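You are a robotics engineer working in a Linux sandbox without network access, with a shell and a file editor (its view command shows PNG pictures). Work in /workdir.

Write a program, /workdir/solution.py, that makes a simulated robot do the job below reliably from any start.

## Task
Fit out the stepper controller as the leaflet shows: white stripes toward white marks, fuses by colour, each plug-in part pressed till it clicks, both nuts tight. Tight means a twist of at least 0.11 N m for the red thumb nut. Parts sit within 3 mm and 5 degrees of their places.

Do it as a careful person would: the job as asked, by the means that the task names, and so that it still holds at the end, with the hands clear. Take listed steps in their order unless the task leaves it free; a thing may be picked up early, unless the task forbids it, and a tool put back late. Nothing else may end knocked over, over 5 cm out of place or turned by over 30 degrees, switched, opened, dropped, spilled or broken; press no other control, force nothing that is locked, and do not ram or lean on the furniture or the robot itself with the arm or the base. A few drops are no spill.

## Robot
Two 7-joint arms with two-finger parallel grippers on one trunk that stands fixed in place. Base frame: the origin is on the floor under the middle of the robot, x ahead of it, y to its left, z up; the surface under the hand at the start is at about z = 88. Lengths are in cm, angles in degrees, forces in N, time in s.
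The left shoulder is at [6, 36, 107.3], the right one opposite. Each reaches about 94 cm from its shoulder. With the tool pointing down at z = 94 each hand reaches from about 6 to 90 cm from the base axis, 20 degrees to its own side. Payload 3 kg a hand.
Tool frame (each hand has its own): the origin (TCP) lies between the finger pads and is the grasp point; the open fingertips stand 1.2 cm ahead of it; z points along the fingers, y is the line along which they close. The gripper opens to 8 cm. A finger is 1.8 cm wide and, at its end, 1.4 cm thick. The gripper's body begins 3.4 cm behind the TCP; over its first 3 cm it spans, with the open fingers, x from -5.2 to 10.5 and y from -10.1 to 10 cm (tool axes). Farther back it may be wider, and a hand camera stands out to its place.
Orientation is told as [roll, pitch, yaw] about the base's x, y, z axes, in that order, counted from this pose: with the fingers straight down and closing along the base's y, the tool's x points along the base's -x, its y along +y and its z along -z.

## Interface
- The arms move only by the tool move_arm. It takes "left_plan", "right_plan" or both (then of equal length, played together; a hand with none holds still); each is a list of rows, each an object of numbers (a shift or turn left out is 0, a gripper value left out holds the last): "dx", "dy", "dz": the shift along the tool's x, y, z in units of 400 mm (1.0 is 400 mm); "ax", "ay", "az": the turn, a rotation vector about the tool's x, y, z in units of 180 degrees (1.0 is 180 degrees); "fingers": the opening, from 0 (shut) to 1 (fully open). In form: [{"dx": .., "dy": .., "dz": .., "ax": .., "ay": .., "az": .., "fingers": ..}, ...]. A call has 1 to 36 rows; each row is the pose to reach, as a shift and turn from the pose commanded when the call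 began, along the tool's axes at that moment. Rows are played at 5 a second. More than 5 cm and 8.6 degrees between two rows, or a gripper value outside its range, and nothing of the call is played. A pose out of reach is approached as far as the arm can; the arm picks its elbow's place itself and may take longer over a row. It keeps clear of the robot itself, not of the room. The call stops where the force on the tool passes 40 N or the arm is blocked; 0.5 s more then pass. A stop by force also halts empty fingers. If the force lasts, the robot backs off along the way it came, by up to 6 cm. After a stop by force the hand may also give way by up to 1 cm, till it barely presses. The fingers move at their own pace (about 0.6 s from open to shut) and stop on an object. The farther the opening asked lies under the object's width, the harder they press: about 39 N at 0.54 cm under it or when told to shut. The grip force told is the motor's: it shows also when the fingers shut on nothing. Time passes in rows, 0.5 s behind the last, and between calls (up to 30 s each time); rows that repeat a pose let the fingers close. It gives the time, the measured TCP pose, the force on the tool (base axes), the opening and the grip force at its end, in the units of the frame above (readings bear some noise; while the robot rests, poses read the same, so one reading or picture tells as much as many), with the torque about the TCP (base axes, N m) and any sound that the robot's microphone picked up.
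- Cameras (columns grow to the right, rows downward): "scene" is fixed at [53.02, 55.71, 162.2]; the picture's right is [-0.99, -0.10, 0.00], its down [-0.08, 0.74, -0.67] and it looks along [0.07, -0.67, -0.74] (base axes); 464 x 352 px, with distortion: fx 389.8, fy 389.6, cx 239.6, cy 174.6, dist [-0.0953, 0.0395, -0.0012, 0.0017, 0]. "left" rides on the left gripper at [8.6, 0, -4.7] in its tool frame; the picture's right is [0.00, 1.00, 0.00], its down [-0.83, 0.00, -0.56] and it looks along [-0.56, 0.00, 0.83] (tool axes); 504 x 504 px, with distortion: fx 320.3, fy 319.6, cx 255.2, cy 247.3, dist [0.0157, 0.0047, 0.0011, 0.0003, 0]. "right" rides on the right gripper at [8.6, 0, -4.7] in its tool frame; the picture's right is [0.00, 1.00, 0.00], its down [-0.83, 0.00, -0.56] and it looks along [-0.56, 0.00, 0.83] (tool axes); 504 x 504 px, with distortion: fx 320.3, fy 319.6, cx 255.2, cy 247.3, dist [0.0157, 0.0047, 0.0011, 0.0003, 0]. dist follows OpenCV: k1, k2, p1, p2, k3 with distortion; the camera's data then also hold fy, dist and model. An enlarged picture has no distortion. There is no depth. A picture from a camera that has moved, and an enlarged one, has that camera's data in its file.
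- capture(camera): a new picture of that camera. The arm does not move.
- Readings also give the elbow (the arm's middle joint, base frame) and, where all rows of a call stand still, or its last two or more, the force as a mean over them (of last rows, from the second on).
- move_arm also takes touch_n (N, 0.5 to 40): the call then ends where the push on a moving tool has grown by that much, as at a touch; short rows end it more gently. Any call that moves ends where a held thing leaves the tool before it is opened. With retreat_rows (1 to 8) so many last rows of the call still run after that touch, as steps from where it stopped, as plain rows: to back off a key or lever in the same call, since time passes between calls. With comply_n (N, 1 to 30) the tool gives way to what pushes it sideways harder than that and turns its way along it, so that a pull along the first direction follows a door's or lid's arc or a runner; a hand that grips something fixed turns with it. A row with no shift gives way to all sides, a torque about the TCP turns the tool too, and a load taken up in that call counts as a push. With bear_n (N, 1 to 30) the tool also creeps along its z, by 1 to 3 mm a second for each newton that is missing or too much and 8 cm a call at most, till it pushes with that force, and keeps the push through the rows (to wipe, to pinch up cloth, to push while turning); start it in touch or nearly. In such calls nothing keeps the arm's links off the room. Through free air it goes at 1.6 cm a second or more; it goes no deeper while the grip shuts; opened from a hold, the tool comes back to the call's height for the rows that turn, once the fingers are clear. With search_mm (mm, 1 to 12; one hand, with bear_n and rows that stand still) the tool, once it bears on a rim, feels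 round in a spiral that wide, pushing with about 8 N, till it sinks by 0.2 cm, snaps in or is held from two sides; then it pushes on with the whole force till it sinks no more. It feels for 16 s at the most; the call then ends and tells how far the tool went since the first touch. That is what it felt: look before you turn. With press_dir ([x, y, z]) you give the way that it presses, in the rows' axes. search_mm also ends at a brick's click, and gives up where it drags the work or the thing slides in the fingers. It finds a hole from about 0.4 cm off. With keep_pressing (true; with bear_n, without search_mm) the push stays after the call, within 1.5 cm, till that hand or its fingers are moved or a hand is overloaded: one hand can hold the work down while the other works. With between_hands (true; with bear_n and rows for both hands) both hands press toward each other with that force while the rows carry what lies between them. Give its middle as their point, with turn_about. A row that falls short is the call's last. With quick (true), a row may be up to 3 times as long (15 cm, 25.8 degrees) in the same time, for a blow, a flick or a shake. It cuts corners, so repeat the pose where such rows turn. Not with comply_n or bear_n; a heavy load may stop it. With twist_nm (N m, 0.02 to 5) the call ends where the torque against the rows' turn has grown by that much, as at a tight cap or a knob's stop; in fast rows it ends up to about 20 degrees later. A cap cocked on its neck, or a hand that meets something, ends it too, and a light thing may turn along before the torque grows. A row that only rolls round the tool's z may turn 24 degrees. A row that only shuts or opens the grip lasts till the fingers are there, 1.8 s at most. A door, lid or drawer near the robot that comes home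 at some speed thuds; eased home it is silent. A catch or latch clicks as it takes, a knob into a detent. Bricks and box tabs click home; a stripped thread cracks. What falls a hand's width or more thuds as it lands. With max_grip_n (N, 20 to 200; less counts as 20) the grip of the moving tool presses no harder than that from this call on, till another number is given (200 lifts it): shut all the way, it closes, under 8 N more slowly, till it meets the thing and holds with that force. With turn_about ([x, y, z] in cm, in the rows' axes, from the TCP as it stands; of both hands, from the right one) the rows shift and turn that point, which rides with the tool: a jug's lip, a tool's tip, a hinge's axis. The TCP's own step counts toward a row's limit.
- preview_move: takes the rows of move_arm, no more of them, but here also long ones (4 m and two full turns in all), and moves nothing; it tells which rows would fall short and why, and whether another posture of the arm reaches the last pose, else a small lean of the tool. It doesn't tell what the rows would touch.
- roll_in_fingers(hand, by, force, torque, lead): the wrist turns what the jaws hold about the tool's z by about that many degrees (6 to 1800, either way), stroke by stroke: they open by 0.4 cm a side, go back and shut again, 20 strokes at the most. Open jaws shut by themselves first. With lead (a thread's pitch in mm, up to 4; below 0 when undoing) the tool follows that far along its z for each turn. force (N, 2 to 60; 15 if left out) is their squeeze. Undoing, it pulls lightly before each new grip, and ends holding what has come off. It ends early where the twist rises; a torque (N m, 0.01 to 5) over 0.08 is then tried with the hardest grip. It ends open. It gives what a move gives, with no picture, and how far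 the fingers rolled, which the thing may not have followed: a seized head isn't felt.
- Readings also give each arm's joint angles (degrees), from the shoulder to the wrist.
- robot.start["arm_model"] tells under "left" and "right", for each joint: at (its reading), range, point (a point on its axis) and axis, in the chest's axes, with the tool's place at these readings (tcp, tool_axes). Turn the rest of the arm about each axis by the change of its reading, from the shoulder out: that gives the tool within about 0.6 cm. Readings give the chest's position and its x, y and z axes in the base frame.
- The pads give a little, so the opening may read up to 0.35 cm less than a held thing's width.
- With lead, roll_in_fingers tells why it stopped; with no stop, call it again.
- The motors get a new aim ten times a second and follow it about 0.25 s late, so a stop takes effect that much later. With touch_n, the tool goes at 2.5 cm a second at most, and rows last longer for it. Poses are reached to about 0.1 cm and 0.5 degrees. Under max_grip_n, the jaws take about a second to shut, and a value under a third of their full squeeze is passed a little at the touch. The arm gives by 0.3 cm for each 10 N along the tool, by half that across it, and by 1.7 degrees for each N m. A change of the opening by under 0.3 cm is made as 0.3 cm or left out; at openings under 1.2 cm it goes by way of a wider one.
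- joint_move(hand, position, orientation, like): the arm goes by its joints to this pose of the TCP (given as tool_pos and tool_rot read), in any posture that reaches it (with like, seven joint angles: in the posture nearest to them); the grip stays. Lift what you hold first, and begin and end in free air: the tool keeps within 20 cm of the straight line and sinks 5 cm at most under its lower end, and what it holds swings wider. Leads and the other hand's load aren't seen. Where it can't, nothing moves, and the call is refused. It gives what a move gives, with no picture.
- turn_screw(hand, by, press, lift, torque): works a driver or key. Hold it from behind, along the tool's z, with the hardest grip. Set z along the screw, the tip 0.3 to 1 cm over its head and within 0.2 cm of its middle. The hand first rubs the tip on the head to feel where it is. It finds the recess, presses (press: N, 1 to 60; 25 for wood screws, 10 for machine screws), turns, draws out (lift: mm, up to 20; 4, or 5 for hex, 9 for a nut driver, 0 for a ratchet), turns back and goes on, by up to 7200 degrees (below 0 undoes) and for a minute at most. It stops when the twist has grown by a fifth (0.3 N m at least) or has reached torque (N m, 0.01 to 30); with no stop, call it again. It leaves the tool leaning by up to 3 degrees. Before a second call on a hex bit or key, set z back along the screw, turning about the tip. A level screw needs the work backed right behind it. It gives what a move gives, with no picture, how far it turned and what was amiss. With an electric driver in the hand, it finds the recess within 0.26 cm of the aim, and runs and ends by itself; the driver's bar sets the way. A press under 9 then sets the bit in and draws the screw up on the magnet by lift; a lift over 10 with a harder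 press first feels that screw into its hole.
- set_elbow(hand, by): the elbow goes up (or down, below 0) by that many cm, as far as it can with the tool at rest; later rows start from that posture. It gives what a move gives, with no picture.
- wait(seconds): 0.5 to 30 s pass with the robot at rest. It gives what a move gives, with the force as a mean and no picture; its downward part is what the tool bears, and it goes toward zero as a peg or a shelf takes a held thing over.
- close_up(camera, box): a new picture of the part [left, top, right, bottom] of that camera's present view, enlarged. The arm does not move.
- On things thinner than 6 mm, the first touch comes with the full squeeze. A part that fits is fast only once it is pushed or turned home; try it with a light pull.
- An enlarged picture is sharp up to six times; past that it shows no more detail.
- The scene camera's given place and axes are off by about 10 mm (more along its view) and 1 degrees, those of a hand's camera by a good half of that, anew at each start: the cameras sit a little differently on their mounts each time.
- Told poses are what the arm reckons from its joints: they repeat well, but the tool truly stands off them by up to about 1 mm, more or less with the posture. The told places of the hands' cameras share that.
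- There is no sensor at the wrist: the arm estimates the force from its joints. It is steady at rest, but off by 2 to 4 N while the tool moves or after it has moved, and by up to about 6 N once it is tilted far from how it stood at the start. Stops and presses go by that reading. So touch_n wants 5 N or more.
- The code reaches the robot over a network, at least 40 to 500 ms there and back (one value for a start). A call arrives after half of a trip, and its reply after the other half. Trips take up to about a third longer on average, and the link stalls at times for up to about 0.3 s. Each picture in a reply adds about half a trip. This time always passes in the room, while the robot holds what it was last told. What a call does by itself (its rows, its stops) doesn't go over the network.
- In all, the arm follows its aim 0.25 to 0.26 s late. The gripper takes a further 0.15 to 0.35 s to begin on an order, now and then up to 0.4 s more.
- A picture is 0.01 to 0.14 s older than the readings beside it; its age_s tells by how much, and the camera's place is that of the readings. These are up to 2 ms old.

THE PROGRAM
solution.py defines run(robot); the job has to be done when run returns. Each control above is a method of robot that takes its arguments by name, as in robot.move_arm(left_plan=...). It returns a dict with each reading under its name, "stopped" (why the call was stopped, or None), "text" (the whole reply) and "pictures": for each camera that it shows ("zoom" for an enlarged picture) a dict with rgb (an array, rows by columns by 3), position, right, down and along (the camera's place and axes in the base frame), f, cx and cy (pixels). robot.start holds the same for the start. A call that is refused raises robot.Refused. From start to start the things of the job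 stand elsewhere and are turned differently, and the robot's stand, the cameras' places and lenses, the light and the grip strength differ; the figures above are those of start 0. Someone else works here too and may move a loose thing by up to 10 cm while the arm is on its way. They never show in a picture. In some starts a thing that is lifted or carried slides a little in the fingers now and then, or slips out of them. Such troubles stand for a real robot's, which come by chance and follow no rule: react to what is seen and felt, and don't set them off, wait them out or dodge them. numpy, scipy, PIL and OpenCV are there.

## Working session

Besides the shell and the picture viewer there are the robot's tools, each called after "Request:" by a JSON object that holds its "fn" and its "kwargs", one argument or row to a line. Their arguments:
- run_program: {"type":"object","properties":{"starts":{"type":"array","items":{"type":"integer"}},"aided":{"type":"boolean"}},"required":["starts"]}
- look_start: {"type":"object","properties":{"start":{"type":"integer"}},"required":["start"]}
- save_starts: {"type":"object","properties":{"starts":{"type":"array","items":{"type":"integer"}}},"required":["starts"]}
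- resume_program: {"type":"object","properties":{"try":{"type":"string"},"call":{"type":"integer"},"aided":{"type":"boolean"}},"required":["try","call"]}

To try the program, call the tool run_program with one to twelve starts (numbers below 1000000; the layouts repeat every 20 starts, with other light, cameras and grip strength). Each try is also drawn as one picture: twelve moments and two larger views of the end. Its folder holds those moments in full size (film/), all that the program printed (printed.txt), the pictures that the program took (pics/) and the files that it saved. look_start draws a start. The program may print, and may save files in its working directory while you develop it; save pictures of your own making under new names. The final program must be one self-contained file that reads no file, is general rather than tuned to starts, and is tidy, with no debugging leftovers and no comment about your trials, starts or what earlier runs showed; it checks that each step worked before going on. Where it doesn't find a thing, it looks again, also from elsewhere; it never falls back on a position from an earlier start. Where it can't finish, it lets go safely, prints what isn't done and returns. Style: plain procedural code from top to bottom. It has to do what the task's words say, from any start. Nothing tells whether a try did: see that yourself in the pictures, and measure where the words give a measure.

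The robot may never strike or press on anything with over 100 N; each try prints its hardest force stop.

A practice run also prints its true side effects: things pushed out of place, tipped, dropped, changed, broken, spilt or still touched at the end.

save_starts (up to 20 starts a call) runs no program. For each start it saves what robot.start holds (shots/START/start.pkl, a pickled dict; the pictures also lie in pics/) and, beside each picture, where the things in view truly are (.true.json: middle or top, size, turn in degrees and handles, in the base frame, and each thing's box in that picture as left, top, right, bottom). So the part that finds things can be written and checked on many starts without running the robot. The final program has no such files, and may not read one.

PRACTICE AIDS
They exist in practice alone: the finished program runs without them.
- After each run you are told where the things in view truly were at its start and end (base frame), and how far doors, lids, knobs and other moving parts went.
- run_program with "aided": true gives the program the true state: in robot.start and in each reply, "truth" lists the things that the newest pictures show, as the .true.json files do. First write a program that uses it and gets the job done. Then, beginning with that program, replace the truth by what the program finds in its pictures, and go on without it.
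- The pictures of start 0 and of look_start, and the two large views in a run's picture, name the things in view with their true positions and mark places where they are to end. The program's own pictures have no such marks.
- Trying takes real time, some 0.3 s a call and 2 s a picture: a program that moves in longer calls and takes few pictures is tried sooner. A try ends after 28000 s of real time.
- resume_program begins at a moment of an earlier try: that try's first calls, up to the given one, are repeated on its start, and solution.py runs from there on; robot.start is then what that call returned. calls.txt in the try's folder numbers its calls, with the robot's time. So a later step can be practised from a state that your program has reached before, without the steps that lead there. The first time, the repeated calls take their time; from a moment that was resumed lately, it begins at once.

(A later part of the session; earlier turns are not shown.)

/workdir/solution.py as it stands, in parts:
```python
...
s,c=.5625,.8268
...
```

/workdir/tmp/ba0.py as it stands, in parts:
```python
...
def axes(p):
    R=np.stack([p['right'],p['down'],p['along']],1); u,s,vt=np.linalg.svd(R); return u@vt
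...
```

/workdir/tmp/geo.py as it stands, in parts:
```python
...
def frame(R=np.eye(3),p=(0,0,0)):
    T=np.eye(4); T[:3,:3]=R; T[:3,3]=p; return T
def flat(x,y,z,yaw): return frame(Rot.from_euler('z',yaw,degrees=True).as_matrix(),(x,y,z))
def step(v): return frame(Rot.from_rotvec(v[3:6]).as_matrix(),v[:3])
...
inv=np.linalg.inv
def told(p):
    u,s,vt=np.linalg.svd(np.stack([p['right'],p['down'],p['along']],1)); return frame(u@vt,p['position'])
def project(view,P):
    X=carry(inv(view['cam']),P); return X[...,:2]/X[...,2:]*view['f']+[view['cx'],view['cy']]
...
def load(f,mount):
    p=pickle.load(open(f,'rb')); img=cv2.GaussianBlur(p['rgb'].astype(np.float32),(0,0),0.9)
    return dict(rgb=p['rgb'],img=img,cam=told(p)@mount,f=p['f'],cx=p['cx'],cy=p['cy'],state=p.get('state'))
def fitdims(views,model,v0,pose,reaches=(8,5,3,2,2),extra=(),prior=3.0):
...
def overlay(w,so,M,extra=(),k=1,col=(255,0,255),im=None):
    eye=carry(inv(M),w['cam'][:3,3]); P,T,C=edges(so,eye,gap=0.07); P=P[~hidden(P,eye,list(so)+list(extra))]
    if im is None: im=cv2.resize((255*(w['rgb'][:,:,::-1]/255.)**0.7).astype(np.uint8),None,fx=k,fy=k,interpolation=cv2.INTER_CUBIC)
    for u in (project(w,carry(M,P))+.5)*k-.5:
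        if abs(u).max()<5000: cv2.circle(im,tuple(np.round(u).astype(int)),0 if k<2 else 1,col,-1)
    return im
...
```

View /workdir/tmp/m.png

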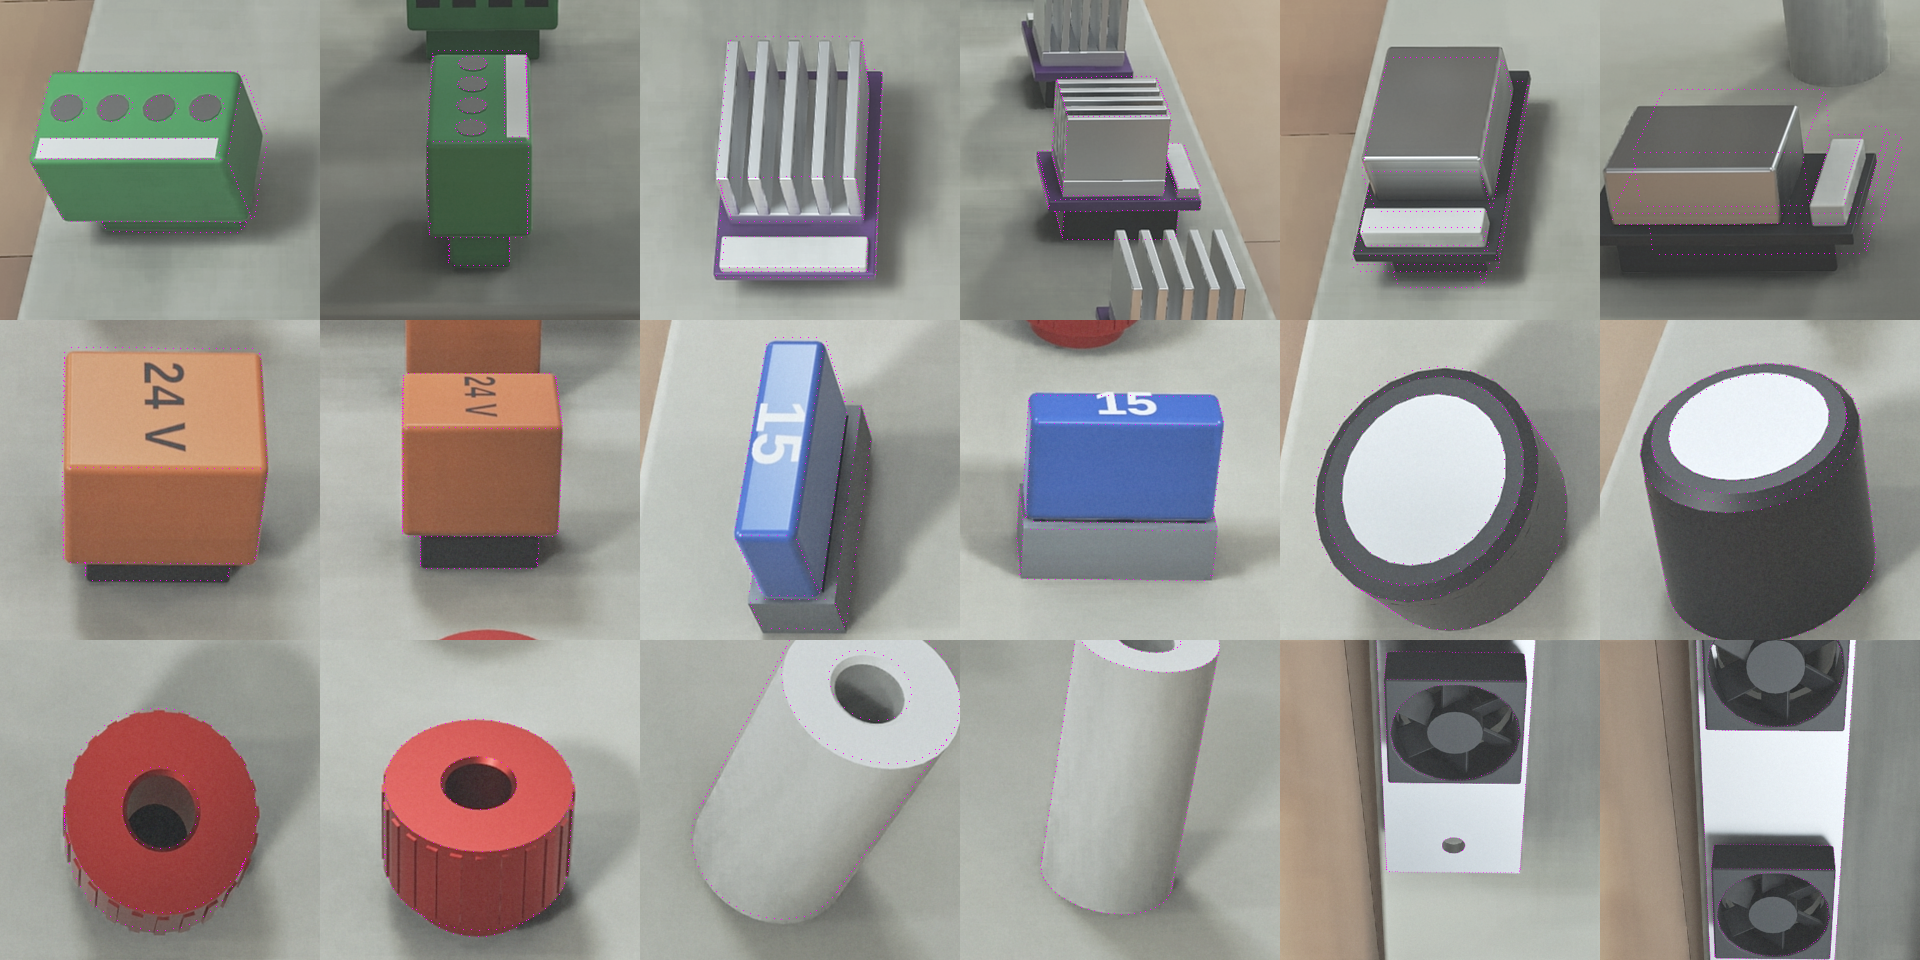

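```bash
cd /workdir; cat > tmp/m5.py <<'E'
from geo import *
v=pickle.load(open('tmp/ba1.pkl','rb')); ml=step(np.r_[v[3:6],v[:3]]); xr=pickle.load(open('tmp/cal_r.pkl','rb')); mr=step(xr[:6])
BD=flat(62.9,-2.1,90.35,-92); BR=flat(62.87,-2.1,90.37,-92)@flat(*xr[6:10])
ims=[]
def run(name,files,mount,B,xy,yaw,model,v0,n=4,prior=6):
    views=[load('runs/'+f+'.pkl',mount) for f in files]; v=np.array(v0,float); M=B@flat(*xy,0,yaw)
    for w in views: w['cam']=inv(M)@w['cam']
    for it,reach in enumerate([(12,8,5),(6,4),(4,3),(3,2),(3,2),(2,2)]):
        for w in views:
            so=model(v); r,e=fitdims([w],lambda x:so,[0,0,0],lambda x:flat(x[0],x[1],0,x[2]*10),reaches=reach,prior=np.array([1,1,20])); w['cam']=inv(flat(r[0],r[1],0,r[2]*10))@w['cam']
        v,e=fitdims(views,model,v,lambda x:np.eye(4),reaches=reach[-2:],prior=prior)
    print(name,v,round(e,2))
    for w in views[:n]:
        im=overlay(w,model(v),np.eye(4),k=1); c=np.clip(project(w,[0,0,1]),180,324).astype(int); ims.append(im[c[1]-180:c[1]+180,c[0]-180:c[0]+180][::-1,::-1])
A='005_start0/';C='006_start0/'
term=lambda v:[(0,0,v[0],v[1],0,v[2]),(0,0,v[3],v[4],v[2],v[5]),(0,v[6],v[7],v[8],v[5],v[5])]+[(k*v[9],v[10],v[11],0,v[5],v[5]) for k in(-1.5,-.5,.5,1.5)]
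run('term',[A+'L13',C+'Pt30',A+'M13',C+'Pt31'],ml,BD,(-27.17,-.15),0,term,[1.6,.7,.6,2.1,1.15,1.9,-.43,1.9,.25,.5,.08,.34],n=0)
drv=lambda v:[(0,0,v[0],v[1],0,v[2]),(0,0,v[3],v[4],v[2],v[5]),(0,v[6],v[7],v[8],v[5],v[9]),(0,v[10],v[11],v[12],v[5],v[13])]
run('drv',[A+'L02',C+'Pd20',A+'M02',C+'Pd21'],ml,BD,(-22.6,-4.72),0,drv,[1.1,1.6,.6,1.55,2.1,.76,.15,1.28,1.4,1.96,-.85,1.4,.3,.9])
run('mod',[A+'L23',C+'Pmo0',A+'M23',C+'Pmo1'],ml,BD,(-27.15,4.95),0,drv,[1.2,2.6,.6,1.7,3.1,.76,.27,1.45,2.0,1.5,-1.27,1.4,.3,.95])
cv2.imwrite('tmp/m.png',np.vstack([np.hstack(ims[i:i+4]) for i in range(0,8,4)]))
E
python3 tmp/m5.py
```

```text
term [ 1.593  0.698  0.587  2.071  1.133  1.898 -0.438  1.912  0.253  0.5    0.082  0.347] 0.37
drv [ 1.066  1.576  0.604  1.547  2.101  0.766  0.156  1.298  1.395  1.946 -0.87   1.4    0.298  0.9  ] 0.34Traceback (most recent call last):
  File "/workdir/tmp/m5.py", line 20, in <module>
    run('mod',[A+'L23',C+'Pmo0',A+'M23',C+'Pmo1'],ml,BD,(-27.15,4.95),0,drv,[1.2,2.6,.6,1.7,3.1,.76,.27,1.45,2.0,1.5,-1.27,1.4,.3,.95])
    ~~~^^^^^^^^^^^^^^^^^^^^^^^^^^^^^^^^^^^^^^^^^^^^^^^^^^^^^^^^^^^^^^^^^^^^^^^^^^^^^^^^^^^^^^^^^^^^^^^^^^^^^^^^^^^^^^^^^^^^^^^^^^^^^^^^
  File "/workdir/tmp/m5.py", line 11, in run
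    v,e=fitdims(views,model,v,lambda x:np.eye(4),reaches=reach[-2:],prior=prior)
        ~~~~~~~^^^^^^^^^^^^^^^^^^^^^^^^^^^^^^^^^^^^^^^^^^^^^^^^^^^^^^^^^^^^^^^^^
  File "/workdir/tmp/geo.py", line 72, in fitdims
    r=least_squares(res,v,loss='cauchy',f_scale=max(0.6,reach/4),max_nfev=8); v=r.x
    return func(*args, **kwargs)
    result = trf(vector_fun.fun, vector_fun.jac, x0, f0, J0, lb, ub, ftol, xtol,
                 gtol, max_nfev, x_scale, loss_function, tr_solver,
                 tr_options.copy(), verbose, callback=callback_wrapped)
    return trf_no_bounds(
        fun, jac, x0, f0, J0, ftol, xtol, gtol, max_nfev, x_scale,
        loss_function, tr_solver, tr_options, verbose, callback=callback)
    f_new = fun(x_new)
    self._update_fun()
    ~~~~~~~~~~~~~~~~^^
    self.f = self.fun_wrapped(xp_copy(self.x))
             ~~~~~~~~~~~~~~~~^^^^^^^^^^^^^^^^^
    return np.atleast_1d(self.fun(x))
                         ~~~~~~~~^^^
    return self.f(x, *self.args, **self.kwargs)
           ~~~~~~^^^^^^^^^^^^^^^^^^^^^^^^^^^^^^
  File "/workdir/tmp/geo.py", line 71, in res
    return np.concatenate([((project(w,carry(M,edges(so,eye,C)[0][k]))-q)*n).sum(1)*wt for w,eye,C,k,q,n,wt in D]+[(x-vv)*prior])
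                                               ~~~~~~~~~~~~~~~~~~^^^
IndexError: boolean index did not match indexed array along axis 0; size of axis is 522 but size of corresponding boolean axis is 556
```

View /workdir/tmp/m.png

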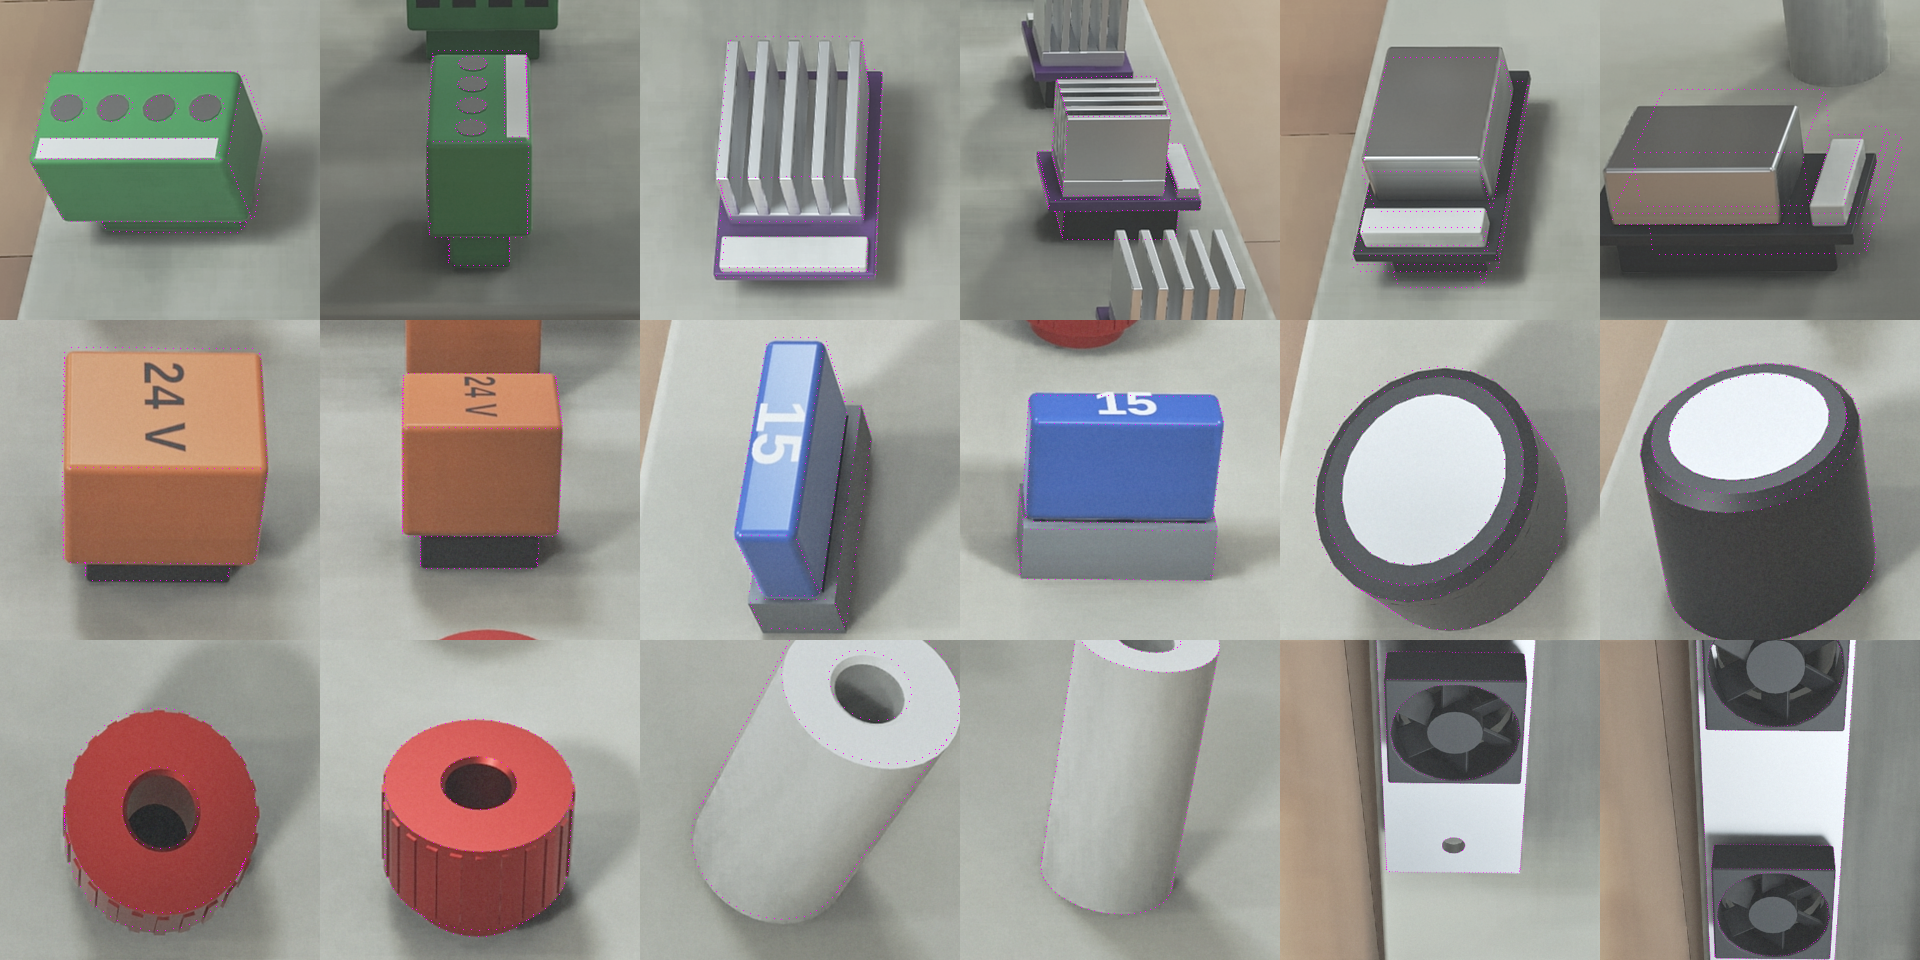

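```bash
cd /workdir; rm tmp/m.png; sed -i "s/(-27.15,4.95)/(-27.2,5.35)/; /^run('term'/d; /^run('drv'/d; s/range(0,8,4)/range(0,4,4)/" tmp/m5.py; python3 tmp/m5.py
```

```text
Traceback (most recent call last):
  File "/workdir/tmp/m5.py", line 18, in <module>
    run('mod',[A+'L23',C+'Pmo0',A+'M23',C+'Pmo1'],ml,BD,(-27.2,5.35),0,drv,[1.2,2.6,.6,1.7,3.1,.76,.27,1.45,2.0,1.5,-1.27,1.4,.3,.95])
    ~~~^^^^^^^^^^^^^^^^^^^^^^^^^^^^^^^^^^^^^^^^^^^^^^^^^^^^^^^^^^^^^^^^^^^^^^^^^^^^^^^^^^^^^^^^^^^^^^^^^^^^^^^^^^^^^^^^^^^^^^^^^^^^^^^
  File "/workdir/tmp/m5.py", line 11, in run
    v,e=fitdims(views,model,v,lambda x:np.eye(4),reaches=reach[-2:],prior=prior)
        ~~~~~~~^^^^^^^^^^^^^^^^^^^^^^^^^^^^^^^^^^^^^^^^^^^^^^^^^^^^^^^^^^^^^^^^^
  File "/workdir/tmp/geo.py", line 72, in fitdims
    r=least_squares(res,v,loss='cauchy',f_scale=max(0.6,reach/4),max_nfev=8); v=r.x
  File "/workdir/tmp/geo.py", line 71, in res
    return np.concatenate([((project(w,carry(M,edges(so,eye,C)[0][k]))-q)*n).sum(1)*wt for w,eye,C,k,q,n,wt in D]+[(x-vv)*prior])
                                               ~~~~~~~~~~~~~~~~~~^^^
IndexError: boolean index did not match indexed array along axis 0; size of axis is 522 but size of corresponding boolean axis is 552
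```

View /workdir/tmp/m.png

```text
The path /workdir/tmp/m.png does not exist. Please provide a valid path.
```

```bash
cd /workdir; mkdir -p src; cat > src/a_model.py <<'E'
"""Fits out the stepper controller in the order of its leaflet.

Lengths are in cm and poses are 4 x 4 matrices. The board's frame has its origin in the middle of the
circuit board's top, x along the rows of sockets and y from the fuses to the terminal blocks. A part's
frame has its origin under its foot, with the white stripe toward -y.
"""
import cv2
import numpy as np
from numpy.linalg import inv, norm
from scipy.optimize import least_squares
from scipy.spatial.transform import Rotation

# A solid is (x, y, width, depth, bottom, top, colour). Depth 0 makes it round, no height makes it a print.
COLUMNS = (-5.1, -1.7, 1.7, 5.1)
STUDS = [(x, 0.3, 0.49, 0, 0, 4.5, None) for x in (-8, 8)]
SOCKETS = ([(x, 4.4, 2.08, 1.18, 0, 0.7, "green") for x in COLUMNS]
           + [(x, 0.3, 1.58, 2.08, 0, 0.7, None) for x in COLUMNS]
           + [(x, -3.9, 1.93, 0.72, 0, 0.7, None) for x in (-7.4, -4.4, -1.4)]
           + [(x, -3.9, 1.58, 1.98, 0, 0.7, None) for x in (1.8, 5.0)]
           + [(-8, 3.9, 1.68, 3.08, 0, 0.7, None)])
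MARKS = ([(x, 3.55, 1.82, 0.32, 0, 0, "white") for x in COLUMNS]
         + [(x, -1.05, 1.42, 0.37, 0, 0, "white") for x in COLUMNS]
         + [(-8, 2.05, 1.52, 0.37, 0, 0, "white")])
BOARD = (MARKS + SOCKETS + STUDS + [(8.2, y, 0.8, 0, 0, 0.6, None) for y in (3.5, 4.9)]
         + [(8.1, -3.9, 1.29, 1.29, 0, 0.68, None), (8.1, -3.9, 0.6, 0, 0.68, 1.75, None)])
MAT_Z = -3.75
HUES = {"red": 0, "orange": 23, "yellow": 50, "green": 133, "board": 213, "blue": 225, "purple": 265}

SHAPES = {
    "terminal block": [(0, 0, 1.6, 0.7, 0, 0.6, None), (0, 0, 2.07, 1.14, 0.6, 1.9, "green"),
                       (0, -0.44, 1.91, 0.25, 1.9, 1.9, "white")]
                      + [(x, 0.08, 0.345, 0, 1.9, 1.9, None) for x in (-0.75, -0.25, 0.25, 0.75)],
    "driver": [(0, 0, 1.08, 1.58, 0, 0.6, None), (0, 0, 1.55, 2.1, 0.6, 0.76, "purple"),
               (0, 0.155, 1.3, 1.4, 0.76, 1.95, None), (0, -0.87, 1.4, 0.3, 0.76, 0.9, "white")],
    "module": [(0, 0, 1.2, 2.6, 0, 0.6, None), (0, 0, 1.7, 3.1, 0.6, 0.76, "dark"),
               (0, 0.27, 1.45, 2.0, 0.76, 1.5, None), (0, -1.27, 1.4, 0.3, 0.76, 0.95, "white")],
    "knob": [(0, 0, 1.8, 0, 0, 1.5, "dark"), (0, 0, 1.59, 0, 1.6, 1.6, None), (0, 0, 1.31, 0, 1.6, 1.6, None)],
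    "relay": [(0, 0, 1.1, 1.5, 0, 0.6, None), (0, 0, 1.55, 1.95, 0.6, 2.14, "orange")],
    "pillar": [(0, 0, 1.4, 0, 0, 3.0, "pale"), (0, 0, 0.65, 0, 3.0, 3.0, None)],
    "nut": [(0, 0, 1.2, 0, 0, 0.3, None), (0, 0, 1.6, 0, 0.3, 1.2, "red"), (0, 0, 0.64, 0, 1.2, 1.2, None)],
    "bridge": [(0, 0, 18, 3.41, 0, 0.3, None)]
              + [(x, 0, 2.99, 2.99, 0.3, 1.28, "dark") for x in (-3.4, 3.4)]
              + [(x, 0, 2.78, 0, 1.28, 1.28, None) for x in (-3.4, 3.4)]
              + [(x, 0, 0.58, 0, 0.3, 0.3, None) for x in (-8, 8)],
}
for shade in ("red", "blue", "yellow"):
    SHAPES[shade + " fuse"] = [(0, 0, 1.89, 0.5, 0.6, 1.8, shade)]

SHOULDERS = {"left": np.array([6.0, 36.0, 107.3]), "right": np.array([6.0, -36.0, 107.3])}
SIDE = {"left": 1, "right": -1}
DOWN = np.diag([-1.0, 1.0, -1.0, 1.0])
MOUNT = np.array([[0, -0.8268, -0.5625, 8.56], [1, 0, 0, 0], [0, -0.5625, 0.8268, -4.7], [0, 0, 0, 1]])
TIP = 1.2

state = {}


class Failed(Exception):
    """A step did not work out."""


# ---------------------------------------------------------------- poses

def flat(x=0.0, y=0.0, z=0.0, yaw=0.0):
    """A shift with a turn about z, in degrees."""
    return nudge([x, y, z, 0, 0, yaw])


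def nudge(vector):
    """The pose of a shift and a rotation vector in degrees."""
    pose = np.eye(4)
    pose[:3, :3] = Rotation.from_rotvec(vector[3:6], degrees=True).as_matrix()
    pose[:3, 3] = vector[:3]
    return pose


def unfold(pose):
    """The shift and the rotation vector of a pose."""
    return np.r_[pose[:3, 3], Rotation.from_matrix(pose[:3, :3]).as_rotvec(degrees=True)]


def carry(pose, points):
    return np.asarray(points, float) @ pose[:3, :3].T + pose[:3, 3]


def raised(pose, height):
    return flat(z=height) @ pose


def yaw_of(pose):
    return np.degrees(np.arctan2(-pose[0, 1], pose[1, 1]))


def wrapped(angle, period=360):
    return (angle + period / 2) % period - period / 2


E
cat > src/b_vision.py <<'E'
# ---------------------------------------------------------------- matching shapes to pictures

def told_camera(picture):
    u, _, vt = np.linalg.svd(np.stack([picture["right"], picture["down"], picture["along"]], 1))
    pose = np.eye(4)
    pose[:3, :3], pose[:3, 3] = u @ vt, picture["position"]
    return pose


def make_view(picture, mount_error):
    rgb = np.asarray(picture["rgb"], np.float32)
    told = told_camera(picture)
    return {"told": told, "camera": told @ mount_error, "f": picture["f"], "rgb": rgb,
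            "centre": np.array([picture["cx"], picture["cy"]]), "size": np.array(rgb.shape[1::-1]),
            "tones": cv2.GaussianBlur(np.log(rgb + 40) * 100, (0, 0), 1.0), "maps": {}}


def project(view, points):
    seen = carry(inv(view["camera"]), points)
    return seen[..., :2] / np.maximum(seen[..., 2:], 0.5) * view["f"] + view["centre"]


def in_picture(view, pixels):
    return ((pixels > 3) & (pixels < view["size"] - 4)).all(-1)


def pixels_per_cm(view, pose):
    return view["f"] / max(carry(inv(view["camera"]), pose[:3, 3])[2], 5)


def sample(image, pixels):
    pixels = pixels.astype(np.float32)
    return cv2.remap(image, pixels[..., 0], pixels[..., 1], cv2.INTER_LINEAR)


def hidden(points, eye, solids):
    """Which points lie behind or inside the solids, as seen from the eye."""
    skin = 0.015
    ray = eye - points
    ray = np.where(abs(ray) < 1e-9, 1e-9, ray)
    behind = np.zeros(len(points), bool)
    for x, y, width, depth, bottom, top, _ in solids:
        if top == bottom:
            continue
        ends = (np.array([[bottom + skin], [top - skin]]) - points[:, 2]) / ray[:, 2]
        enter, leave = np.maximum(ends.min(0), 0), np.minimum(ends.max(0), 1)
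        start = points[:, :2] - [x, y]
        if depth:
            half = np.array([width, depth]) / 2 - skin
            ends = np.stack([-half - start, half - start]) / ray[:, :2]
            first, last = ends.min(0).max(1), ends.max(0).min(1)
        else:
            a, b = (ray[:, :2] ** 2).sum(1), (start * ray[:, :2]).sum(1)
            root = np.sqrt(np.maximum(b * b - a * ((start ** 2).sum(1) - (width / 2 - skin) ** 2), 0))
            first, last = (-b - root) / a, (-b + root) / a
        behind |= np.maximum(enter, first) < np.minimum(leave, last)
    return behind


def visible(view, solids, pose, points, blockers):
    eye = view["camera"][:3, 3]
    world = carry(pose, points)
    keep = in_picture(view, project(view, world))
    for place, others in [(pose, solids), *blockers]:
        back = inv(place)
        keep[keep] = ~hidden(carry(back, world[keep]), carry(back, eye), others)
    return keep


def outline(view, solids, pose, gap, blockers=()):
    """Points along the edges of a shape that are in sight, and the edges' directions, in its frame."""
    eye = carry(inv(pose), view["camera"][:3, 3])
    points, ways, lines = [], [], []
    for x, y, width, depth, bottom, top, _ in solids:
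        if depth:
            corners = np.array([[-1, -1], [1, -1], [1, 1], [-1, 1]]) * [width / 2, depth / 2] + [x, y]
            lines += [((*corners[k - 1], z), (*corners[k], z)) for z in {bottom, top} for k in range(4)]
        else:
            angle = np.linspace(0, 2 * np.pi, int(np.pi * width / gap) + 3, endpoint=False)
            for z in {bottom, top}:
                points.append(np.c_[np.cos(angle), np.sin(angle), 0 * angle] * width / 2 + [x, y, z])
                ways.append(np.c_[-np.sin(angle), np.cos(angle), 0 * angle])
            spread = np.arccos(min(1, width / 2 / np.hypot(eye[0] - x, eye[1] - y)))
            angle = np.arctan2(eye[1] - y, eye[0] - x) + np.array([spread, -spread])
            corners = np.c_[np.cos(angle), np.sin(angle)] * width / 2 + [x, y]
        if top > bottom:
            lines += [((*corner, bottom), (*corner, top)) for corner in corners]
    for start, end in np.array(lines).reshape(-1, 2, 3):
        length = norm(end - start)
        count = max(2, round(length / gap))
        points.append(start + np.arange(1, count)[:, None] / count * (end - start))
        ways.append(np.tile((end - start) / length, (count - 1, 1)))
    points, ways = np.vstack(points), np.vstack(ways)
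    keep = visible(view, solids, pose, points, blockers)
    return points[keep], ways[keep]


def paintwork(view, solids, pose, blockers=()):
    """For each colour of a shape, points of that colour that are in sight, in its frame."""
    spots = {}
    spread = np.random.default_rng(0).uniform(-0.42, 0.42, (120, 3))
    for x, y, width, depth, bottom, top, colour in solids:
        if colour is None:
            continue
        unit = spread.copy()
        if top == bottom:
            unit = unit[:30]
        elif depth:
            face = np.arange(len(unit)) % 3
            unit[np.arange(len(unit)), face] = np.copysign(0.5, unit[np.arange(len(unit)), face])
        else:
            unit[:, :2] *= np.where(np.arange(len(unit)) % 2, 0.5, 0.45)[:, None] / norm(unit[:, :2], axis=1)[:, None]
            unit[::2, 2] = np.copysign(0.5, unit[::2, 2])
        points = unit * [width, depth or width, top - bottom] + [x, y, (top + bottom) / 2]
        spots.setdefault(colour, []).append(points)
    spots = {colour: np.vstack(points) for colour, points in spots.items()}
    return {colour: points[visible(view, solids, pose, points, blockers)] for colour, points in spots.items()}


def colour_map(view, colour):
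    """How well each pixel suits a colour, from 0 to 1."""
    if colour not in view["maps"]:
        hue, richness, light = cv2.split(cv2.cvtColor(cv2.GaussianBlur(view["rgb"], (0, 0), 0.8), cv2.COLOR_RGB2HSV))
        if colour in HUES:
            suits = np.exp(-0.5 * (wrapped(hue - HUES[colour]) / 14) ** 2) * np.clip(richness * 5 - 1, 0, 1)
        else:
            small = cv2.resize(light, (63, 63), interpolation=cv2.INTER_AREA).astype(np.uint8)
            ratio = light / (cv2.resize(cv2.medianBlur(small, 31), light.shape[::-1]) + 1.0)
            low, high = {"dark": (0.75, 0.5), "white": (1.0, 1.3), "pale": (0.55, 0.95)}[colour]
            suits = np.clip((ratio - low) / (high - low), 0, 1)
            if colour != "dark":
                suits = suits * np.clip(3 - richness * 9, 0, 1)
        view["maps"][colour] = suits.astype(np.float32)
    return view["maps"][colour]


def edge_map(view, blur):
    """The picture's edges as vectors of twice their angle, spread over so many pixels."""
    blur = max(1.0, round(blur * 2) / 2)
    if blur not in view["maps"]:
        gx, gy = (cv2.Sobel(view["tones"], cv2.CV_32F, *order) / 8 for order in ((1, 0), (0, 1)))
        doubled = np.dstack([(gx * gx - gy * gy).mean(2), 2 * (gx * gy).mean(2)])
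        power = norm(doubled, axis=2) + 1e-6
        floor = max(0.7, 3 * np.sqrt(np.median(power)))
        ridge = cv2.Canny((gx * 50).astype(np.int16), (gy * 50).astype(np.int16), 35 * floor, 60 * floor,
                          L2gradient=True) > 0
        field = doubled * (ridge / (power + floor ** 2))[..., None]
        field = cv2.GaussianBlur(field.astype(np.float32), (0, 0), blur) * blur * 2.5
        view["maps"][blur] = field / np.maximum(norm(field, axis=2, keepdims=True), 1)
    return view["maps"][blur]


def edge_normals(view, pose, points, ways):
    pixels = project(view, carry(pose, points))
    along = project(view, carry(pose, points + 0.01 * ways)) - pixels
    return pixels, along[:, ::-1] * [-1, 1] / (norm(along, axis=1, keepdims=True) + 1e-9)


def scores(view, solids, pose, shifts, blur, blockers=()):
    """How well the shape's edges and its colours suit the picture, for each of these shifts of its pose."""
    gap = max(0.12, blur * 2) * (1.5 if len(solids) > 6 else 1)
    points, ways = outline(view, solids, pose, gap, blockers)
    if len(points) < 15:
        return np.zeros((2, len(shifts)))

    def shifted(spots):
        world = carry(pose, spots)
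        pixels = project(view, world)
        slopes = np.stack([project(view, world + step) - pixels for step in np.eye(3) * 0.1]) * 10
        return pixels + np.tensordot(shifts, slopes, 1)

    nx, ny = edge_normals(view, pose, points, ways)[1].T
    found = sample(edge_map(view, blur * pixels_per_cm(view, pose)), shifted(points))
    edges = (found[..., 0] @ (nx * nx - ny * ny) + found[..., 1] @ (2 * nx * ny)) / len(points)
    colours, weights = [np.zeros(len(shifts))], [1e-6]
    for colour, spots in paintwork(view, solids, pose, blockers).items():
        if len(spots):
            colours.append(sample(colour_map(view, colour), shifted(spots[::1 + len(spots) // 60])).mean(1))
            weights.append(min(len(spots), 20))
    return np.array([edges, np.average(colours, 0, weights)])


def match(view, solids, pose, blockers=()):
    """How well the shape's edges and its colours suit the picture at this pose, each up to 1."""
    return scores(view, solids, pose, np.zeros((1, 3)), 0.035, blockers)[:, 0]


def nearest_edges(view, pose, points, ways, reach):
    """For each point the best edge within so many pixels: its place, the way across it, and a weight."""
    pixels, normals = edge_normals(view, pose, points, ways)
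    steps = np.arange(-reach - 1.5, reach + 1.6, 0.5)
    line = pixels[:, None] + steps[:, None] * normals[:, None]
    tones = sample(view["tones"], line)
    slope = norm(tones[:, 2:] - tones[:, :-2], axis=2)
    before, middle, after, steps = slope[:, :-2], slope[:, 1:-1], slope[:, 2:], steps[2:-2]
    peaks = np.where((middle >= after) & (middle > before) & in_picture(view, line[:, 2:-2]), middle, 0)
    best = (np.arange(len(points)), (np.sqrt(peaks) * np.exp(-1.4 * (steps / reach) ** 2)).argmax(1))
    offset = steps[best[1]] + np.clip(0.25 * (before - after)[best]
                                      / np.minimum((before - 2 * middle + after)[best], -1e-6), -0.5, 0.5)
    return pixels + offset[:, None] * normals, normals, np.clip((peaks[best] - 1.5) / 5, 0, 1)


def fit(view, solids, pose, doubt, blockers=(), reaches=(0.15, 0.08, 0.05, 0.04), expected=None):
    """Moves a pose till the shape's edges lie on the picture's.

    doubt tells how far it may be from the expected pose along and about each of its own axes.
    """
    scale = pixels_per_cm(view, pose)
    expected = pose if expected is None else expected
    doubt = np.maximum(doubt, 1e-3)
    change = unfold(inv(expected) @ pose)
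    for reach in reaches:
        points, ways = outline(view, solids, pose, 0.15 if len(solids) > 8 else 0.08, blockers)
        if len(points) < 15:
            break
        reach = max(2.0, reach * scale)
        targets, normals, weights = nearest_edges(view, pose, points, ways, reach)
        weights = weights / (0.012 * scale) * np.sqrt(min(1, 4 * len(solids) + 12) * (3 * len(solids) + 12) / len(points))

        def misses(vector):
            across = ((project(view, carry(expected @ nudge(vector), points)) - targets) * normals).sum(1)
            soft = reach / 3 * np.sign(across) * np.sqrt(np.log1p((3 * across / reach) ** 2))
            return np.r_[soft * weights, vector / doubt]

        change = least_squares(misses, change, method="lm", x_scale=np.minimum(doubt, 1), max_nfev=100).x
        pose = expected @ nudge(change)
    return pose


def search(view, solids, guesses, span, doubt, blockers=(), step=0.1, tries=4):
    """Slides each guess over a level square, fits the best ones, and gives (score, pose), best first."""
    line = np.arange(-span, span + step / 2, step)
    shifts = np.array([(x, y, 0) for x in line for y in line])
    rough = []
    for guess in guesses:
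        score = [1, 0.5] @ scores(view, solids, guess, shifts, 0.8 * step, blockers)
        rough.append((score.max(), flat(*shifts[score.argmax()]) @ guess))
    found = []
    for _, pose in sorted(rough, key=lambda item: -item[0])[:tries]:
        pose = fit(view, solids, pose, doubt, blockers)
        found.append((merit(view, solids, pose, blockers), pose))
    return sorted(found, key=lambda item: -item[0])


def merit(view, solids, pose, blockers=()):
    edges, colours = match(view, solids, pose, blockers)
    return max(edges, 0) * (0.3 + 0.7 * colours)


E
sed -i 's/np.sqrt(min(1, 4 \* len(solids) + 12) \* (3/np.sqrt((3/' src/b_vision.py
cat > tmp/dev.py <<'E'
import pickle,glob,sys,time,os
for _f in sorted(glob.glob('/workdir/src/[a-y]_*.py')): exec(compile(open(_f).read(),_f,'exec'))
np.set_printoptions(precision=3,suppress=True,linewidth=170)
def draw(view,items,k=1,im=None,blockers=()):
    if im is None: im=cv2.resize((255*(view['rgb'][:,:,::-1]/255.)**0.8).astype(np.uint8),None,fx=k,fy=k,interpolation=cv2.INTER_CUBIC)
    for so,M in items:
        P,_=outline(view,so,M,max(0.05,4/k/pixels_per_cm(view,M)),blockers)
        for u in (project(view,carry(M,P))+.5)*k-.5: cv2.circle(im,tuple(np.round(u).astype(int)),0 if k<2 else 1,(255,0,255),-1)
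    return im
def grid(ims,n,out='/workdir/tmp/m.png',sz=None):
    ims=[cv2.resize(i,(sz,sz),interpolation=cv2.INTER_AREA) if sz else i for i in ims]
    while len(ims)%n: ims.append(np.zeros_like(ims[0]))
    cv2.imwrite(out,np.vstack([np.hstack(ims[i:i+n]) for i in range(0,len(ims),n)]))
E
cat > tmp/t1.py <<'E'
exec(open('tmp/dev.py').read())
v=pickle.load(open('tmp/ba1.pkl','rb')); ml=nudge(np.r_[v[3:6],np.degrees(v[:3])]); xr=pickle.load(open('tmp/cal_r.pkl','rb')); mr=nudge(np.r_[xr[:3],np.degrees(xr[3:6])])
BD=flat(62.9,-2.1,94.13,-92)
L=lambda f,m:make_view(pickle.load(open('runs/'+f+'.pkl','rb')),m)
A='005_start0/';C='006_start0/'; out=[]
for f in [A+'L23',C+'Pmo0',A+'M23',C+'Pmo1']:
    w=L(f,ml); t=time.time()
    r=search(w,SHAPES['module'],[BD@flat(-27.2,5,MAT_Z,y) for y in range(0,360,10)],1.0,[.5,.5,.03,.01,.01,10])
    print(f,time.time()-t,[(round(s,2),unfold(inv(BD)@p)[[0,1,2,5]].round(2)) for s,p in r[:2]],match(w,SHAPES['module'],r[0][1])); out.append(inv(r[0][1])@w['camera'])
pickle.dump(out,open('tmp/modcams.pkl','wb'))
for k in range(7):
    w=L(C+f'C{k}',np.eye(4)); t=time.time()
    r=search(w,BOARD,[BD@flat(0,0,z,y) for z in(-1.2,-.6,0,.6,1.2) for y in(-1.5,0,1.5)],2.2,[1,1,1,1.5,1.5,3],step=.15,tries=2)
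    print(k,time.time()-t,[(round(s,2),unfold(inv(BD)@p).round(2)) for s,p in r[:1]],match(w,BOARD,r[0][1]))
E
python3 tmp/t1.py
```

```text
005_start0/L23 1.1466443538665771 [(np.float64(0.62), array([-27.21,   5.39,  -3.75,  -0.19])), (np.float64(0.35), array([-27.32,   5.4 ,  -3.75,  10.15]))] [0.695 0.847]
006_start0/Pmo0 0.9034583568572998 [(np.float64(0.7), array([-27.23,   5.39,  -3.75,   0.74])), (np.float64(0.4), array([-27.29,   5.3 ,  -3.75,   9.92]))] [0.719 0.958]
005_start0/M23 0.870168924331665 [(np.float64(0.85), array([-27.22,   5.38,  -3.74,  -0.46])), (np.float64(0.4), array([-27.22,   5.39,  -3.75,   9.65]))] [0.855 0.989]
006_start0/Pmo1 0.6910507678985596 [(np.float64(0.38), array([-27.18,   5.37,  -3.75,  -0.9 ])), (np.float64(0.32), array([-27.12,   5.35,  -3.75, 179.61]))] [0.472 0.71 ]
0 1.528486728668213 [(np.float64(0.61), array([ 1.07, -0.34,  0.78, -0.52, -0.37, -0.05]))] [0.725 0.778]
1 1.9069700241088867 [(np.float64(0.53), array([ 1.31, -0.36,  0.39, -0.34, -0.18,  0.13]))] [0.614 0.811]
2 1.3757293224334717 [(np.float64(0.54), array([-0.24, -1.09,  0.76, -0.37,  0.59, -0.02]))] [0.619 0.814]
3 0.9315474033355713 [(np.float64(0.58), array([ 0.03, -1.06,  0.79, -0.35,  0.42,  0.12]))] [0.66  0.834]
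4 1.3697168827056885 [(np.float64(0.38), array([-0.29, -1.49,  0.53, -0.62,  0.03, -0.95]))] [0.415 0.892]
5 1.329284429550171 [(np.float64(0.67), array([-0.98, -0.32,  0.75,  0.32,  0.64,  0.01]))] [0.74  0.858]
6 1.003032922744751 [(np.float64(0.23), array([ 0.36,  1.02,  0.72,  0.1 , -0.15,  0.03]))] [0.513 0.223]
```

```bash
cd /workdir; cat > tmp/m6.py <<'E'
from geo import *
A='005_start0/';C='006_start0/'
views=[load('runs/'+f+'.pkl',np.eye(4)) for f in [A+'L23',C+'Pmo0',A+'M23',C+'Pmo1']]
for w,c in zip(views,pickle.load(open('tmp/modcams.pkl','rb'))): w['cam']=c
model=lambda v:[(0,0,v[0],v[1],0,v[2]),(0,0,v[3],v[4],v[2],v[5]),(0,v[6],v[7],v[8],v[5],v[9]),(0,v[10],v[11],v[12],v[5],v[13])]
v=np.array([1.2,2.6,.6,1.7,3.1,.76,.27,1.45,2.0,1.5,-1.27,1.4,.3,.95])
for it,reach in enumerate([(6,4),(4,3),(3,2),(3,2),(2,2)]):
    v,e=fitdims(views,model,v,lambda x:np.eye(4),reaches=reach,prior=10)
    for w in views:
        so=model(v); r,e=fitdims([w],lambda x:so,[0,0,0],lambda x:flat(x[0],x[1],0,x[2]*10),reaches=reach,prior=np.array([1,1,20])); w['cam']=inv(flat(r[0],r[1],0,r[2]*10))@w['cam']
print(v,e); ims=[]
for w in views:
    im=overlay(w,model(v),np.eye(4),k=1); c=np.clip(project(w,[0,0,1]),180,324).astype(int); ims.append(im[c[1]-180:c[1]+180,c[0]-180:c[0]+180][::-1,::-1])
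cv2.imwrite('tmp/m.png',np.hstack(ims))
E
python3 tmp/m6.py
cat > tmp/t2.py <<'E'
exec(open('tmp/t1.py').read().split('for f in')[0])
rng=np.random.default_rng(1)
cases=[]
for f,kind,xy,yaw,m in [(A+'L02','driver',(-22.6,-4.7),0,ml),(A+'M01','driver',(-18,-4.7),90,ml),(A+'M11','terminal block',(-18,-.15),0,ml),(C+'Pre0','relay',(18,-.2),0,mr),(C+'Pfb0','blue fuse',(22.6,-4.8),0,mr),(C+'Pnu0','nut',(27.2,-.2),0,mr),(C+'Ppi0','pillar',(22.6,4.85),0,mr),(C+'Pkn0','knob',(27.2,-4.8),0,mr)]:
    w=L(f,m); so=SHAPES[kind]; d=[.5,.5,.03,.01,.01,10 if so[0][3] else 0]
    r=search(w,so,[BD@flat(*xy,MAT_Z,yaw)],.5,d); p=fit(w,so,r[0][1],d); cases.append((kind,w,so,p,d,np.array([.05,.05,0,0,0,4]))); print(kind,match(w,so,p),unfold(inv(BD)@p))
w=L(C+'C4',mr); p=search(w,BOARD,[BD],.5,[1,1,1,1,1,3])[0][1]; p=fit(w,BOARD,p,[1,1,1,1,1,3]); print(match(w,BOARD,p)); cases.append(('board',w,BOARD,p,[1,1,1,1,1,3],np.array([.07,.07,.1,.5,.5,.7])))
for reaches in [(.15,.08,.05,.04),(.25,.15,.1,.06,.04),(.3,.2,.15,.1,.07,.05,.04)]:
    o=[];t=time.time()
    for kind,w,so,p,d,s in cases:
        e=[unfold(inv(p)@fit(w,so,p@nudge(rng.normal(size=6)*s*(np.array(d)>0)),d,reaches=reaches)) for i in range(10)]
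        o.append(sum(norm(x[:3])<.03 and norm(x[3:])<1 for x in e))
    print(reaches,o,time.time()-t)
E
python3 tmp/t2.py
```

```text
[ 1.203  2.57   0.685  1.818  3.128  0.731  0.252  1.465  1.958  1.516 -1.284  1.498  0.397  1.001] 0.44716205533407455
driver [0.56  0.591] [-22.723  -4.74   -3.756   0.      0.      0.254]
driver [0.356 0.601] [-17.866  -4.821  -3.752  -0.      0.     90.43 ]
terminal block [0.903 0.878] [-18.013  -0.104  -3.747   0.     -0.      0.142]
relay [0.919 0.931] [17.98  -0.162 -3.79  -0.     0.001  0.82 ]
blue fuse [0.967 0.661] [22.608 -4.771 -3.757  0.    -0.     0.671]
nut [0.903 0.875] [27.245 -0.113 -3.731  0.    -0.    -0.   ]
pillar [0.929 0.948] [22.618  4.926 -3.719 -0.    -0.    -0.   ]
knob [0.965 0.935] [27.263 -4.724 -3.74   0.    -0.     0.   ]
[0.621 0.868]
(0.15, 0.08, 0.05, 0.04) [np.int64(2), np.int64(1), np.int64(6), np.int64(4), np.int64(4), np.int64(7), np.int64(10), np.int64(9), np.int64(4)] 7.805322170257568
(0.25, 0.15, 0.1, 0.06, 0.04) [np.int64(2), np.int64(0), np.int64(8), np.int64(10), np.int64(8), np.int64(10), np.int64(10), np.int64(9), np.int64(6)] 9.228185892105103
(0.3, 0.2, 0.15, 0.1, 0.07, 0.05, 0.04) [np.int64(6), np.int64(0), np.int64(10), np.int64(10), np.int64(10), np.int64(10), np.int64(10), np.int64(10), np.int64(9)] 11.96701693534851
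```

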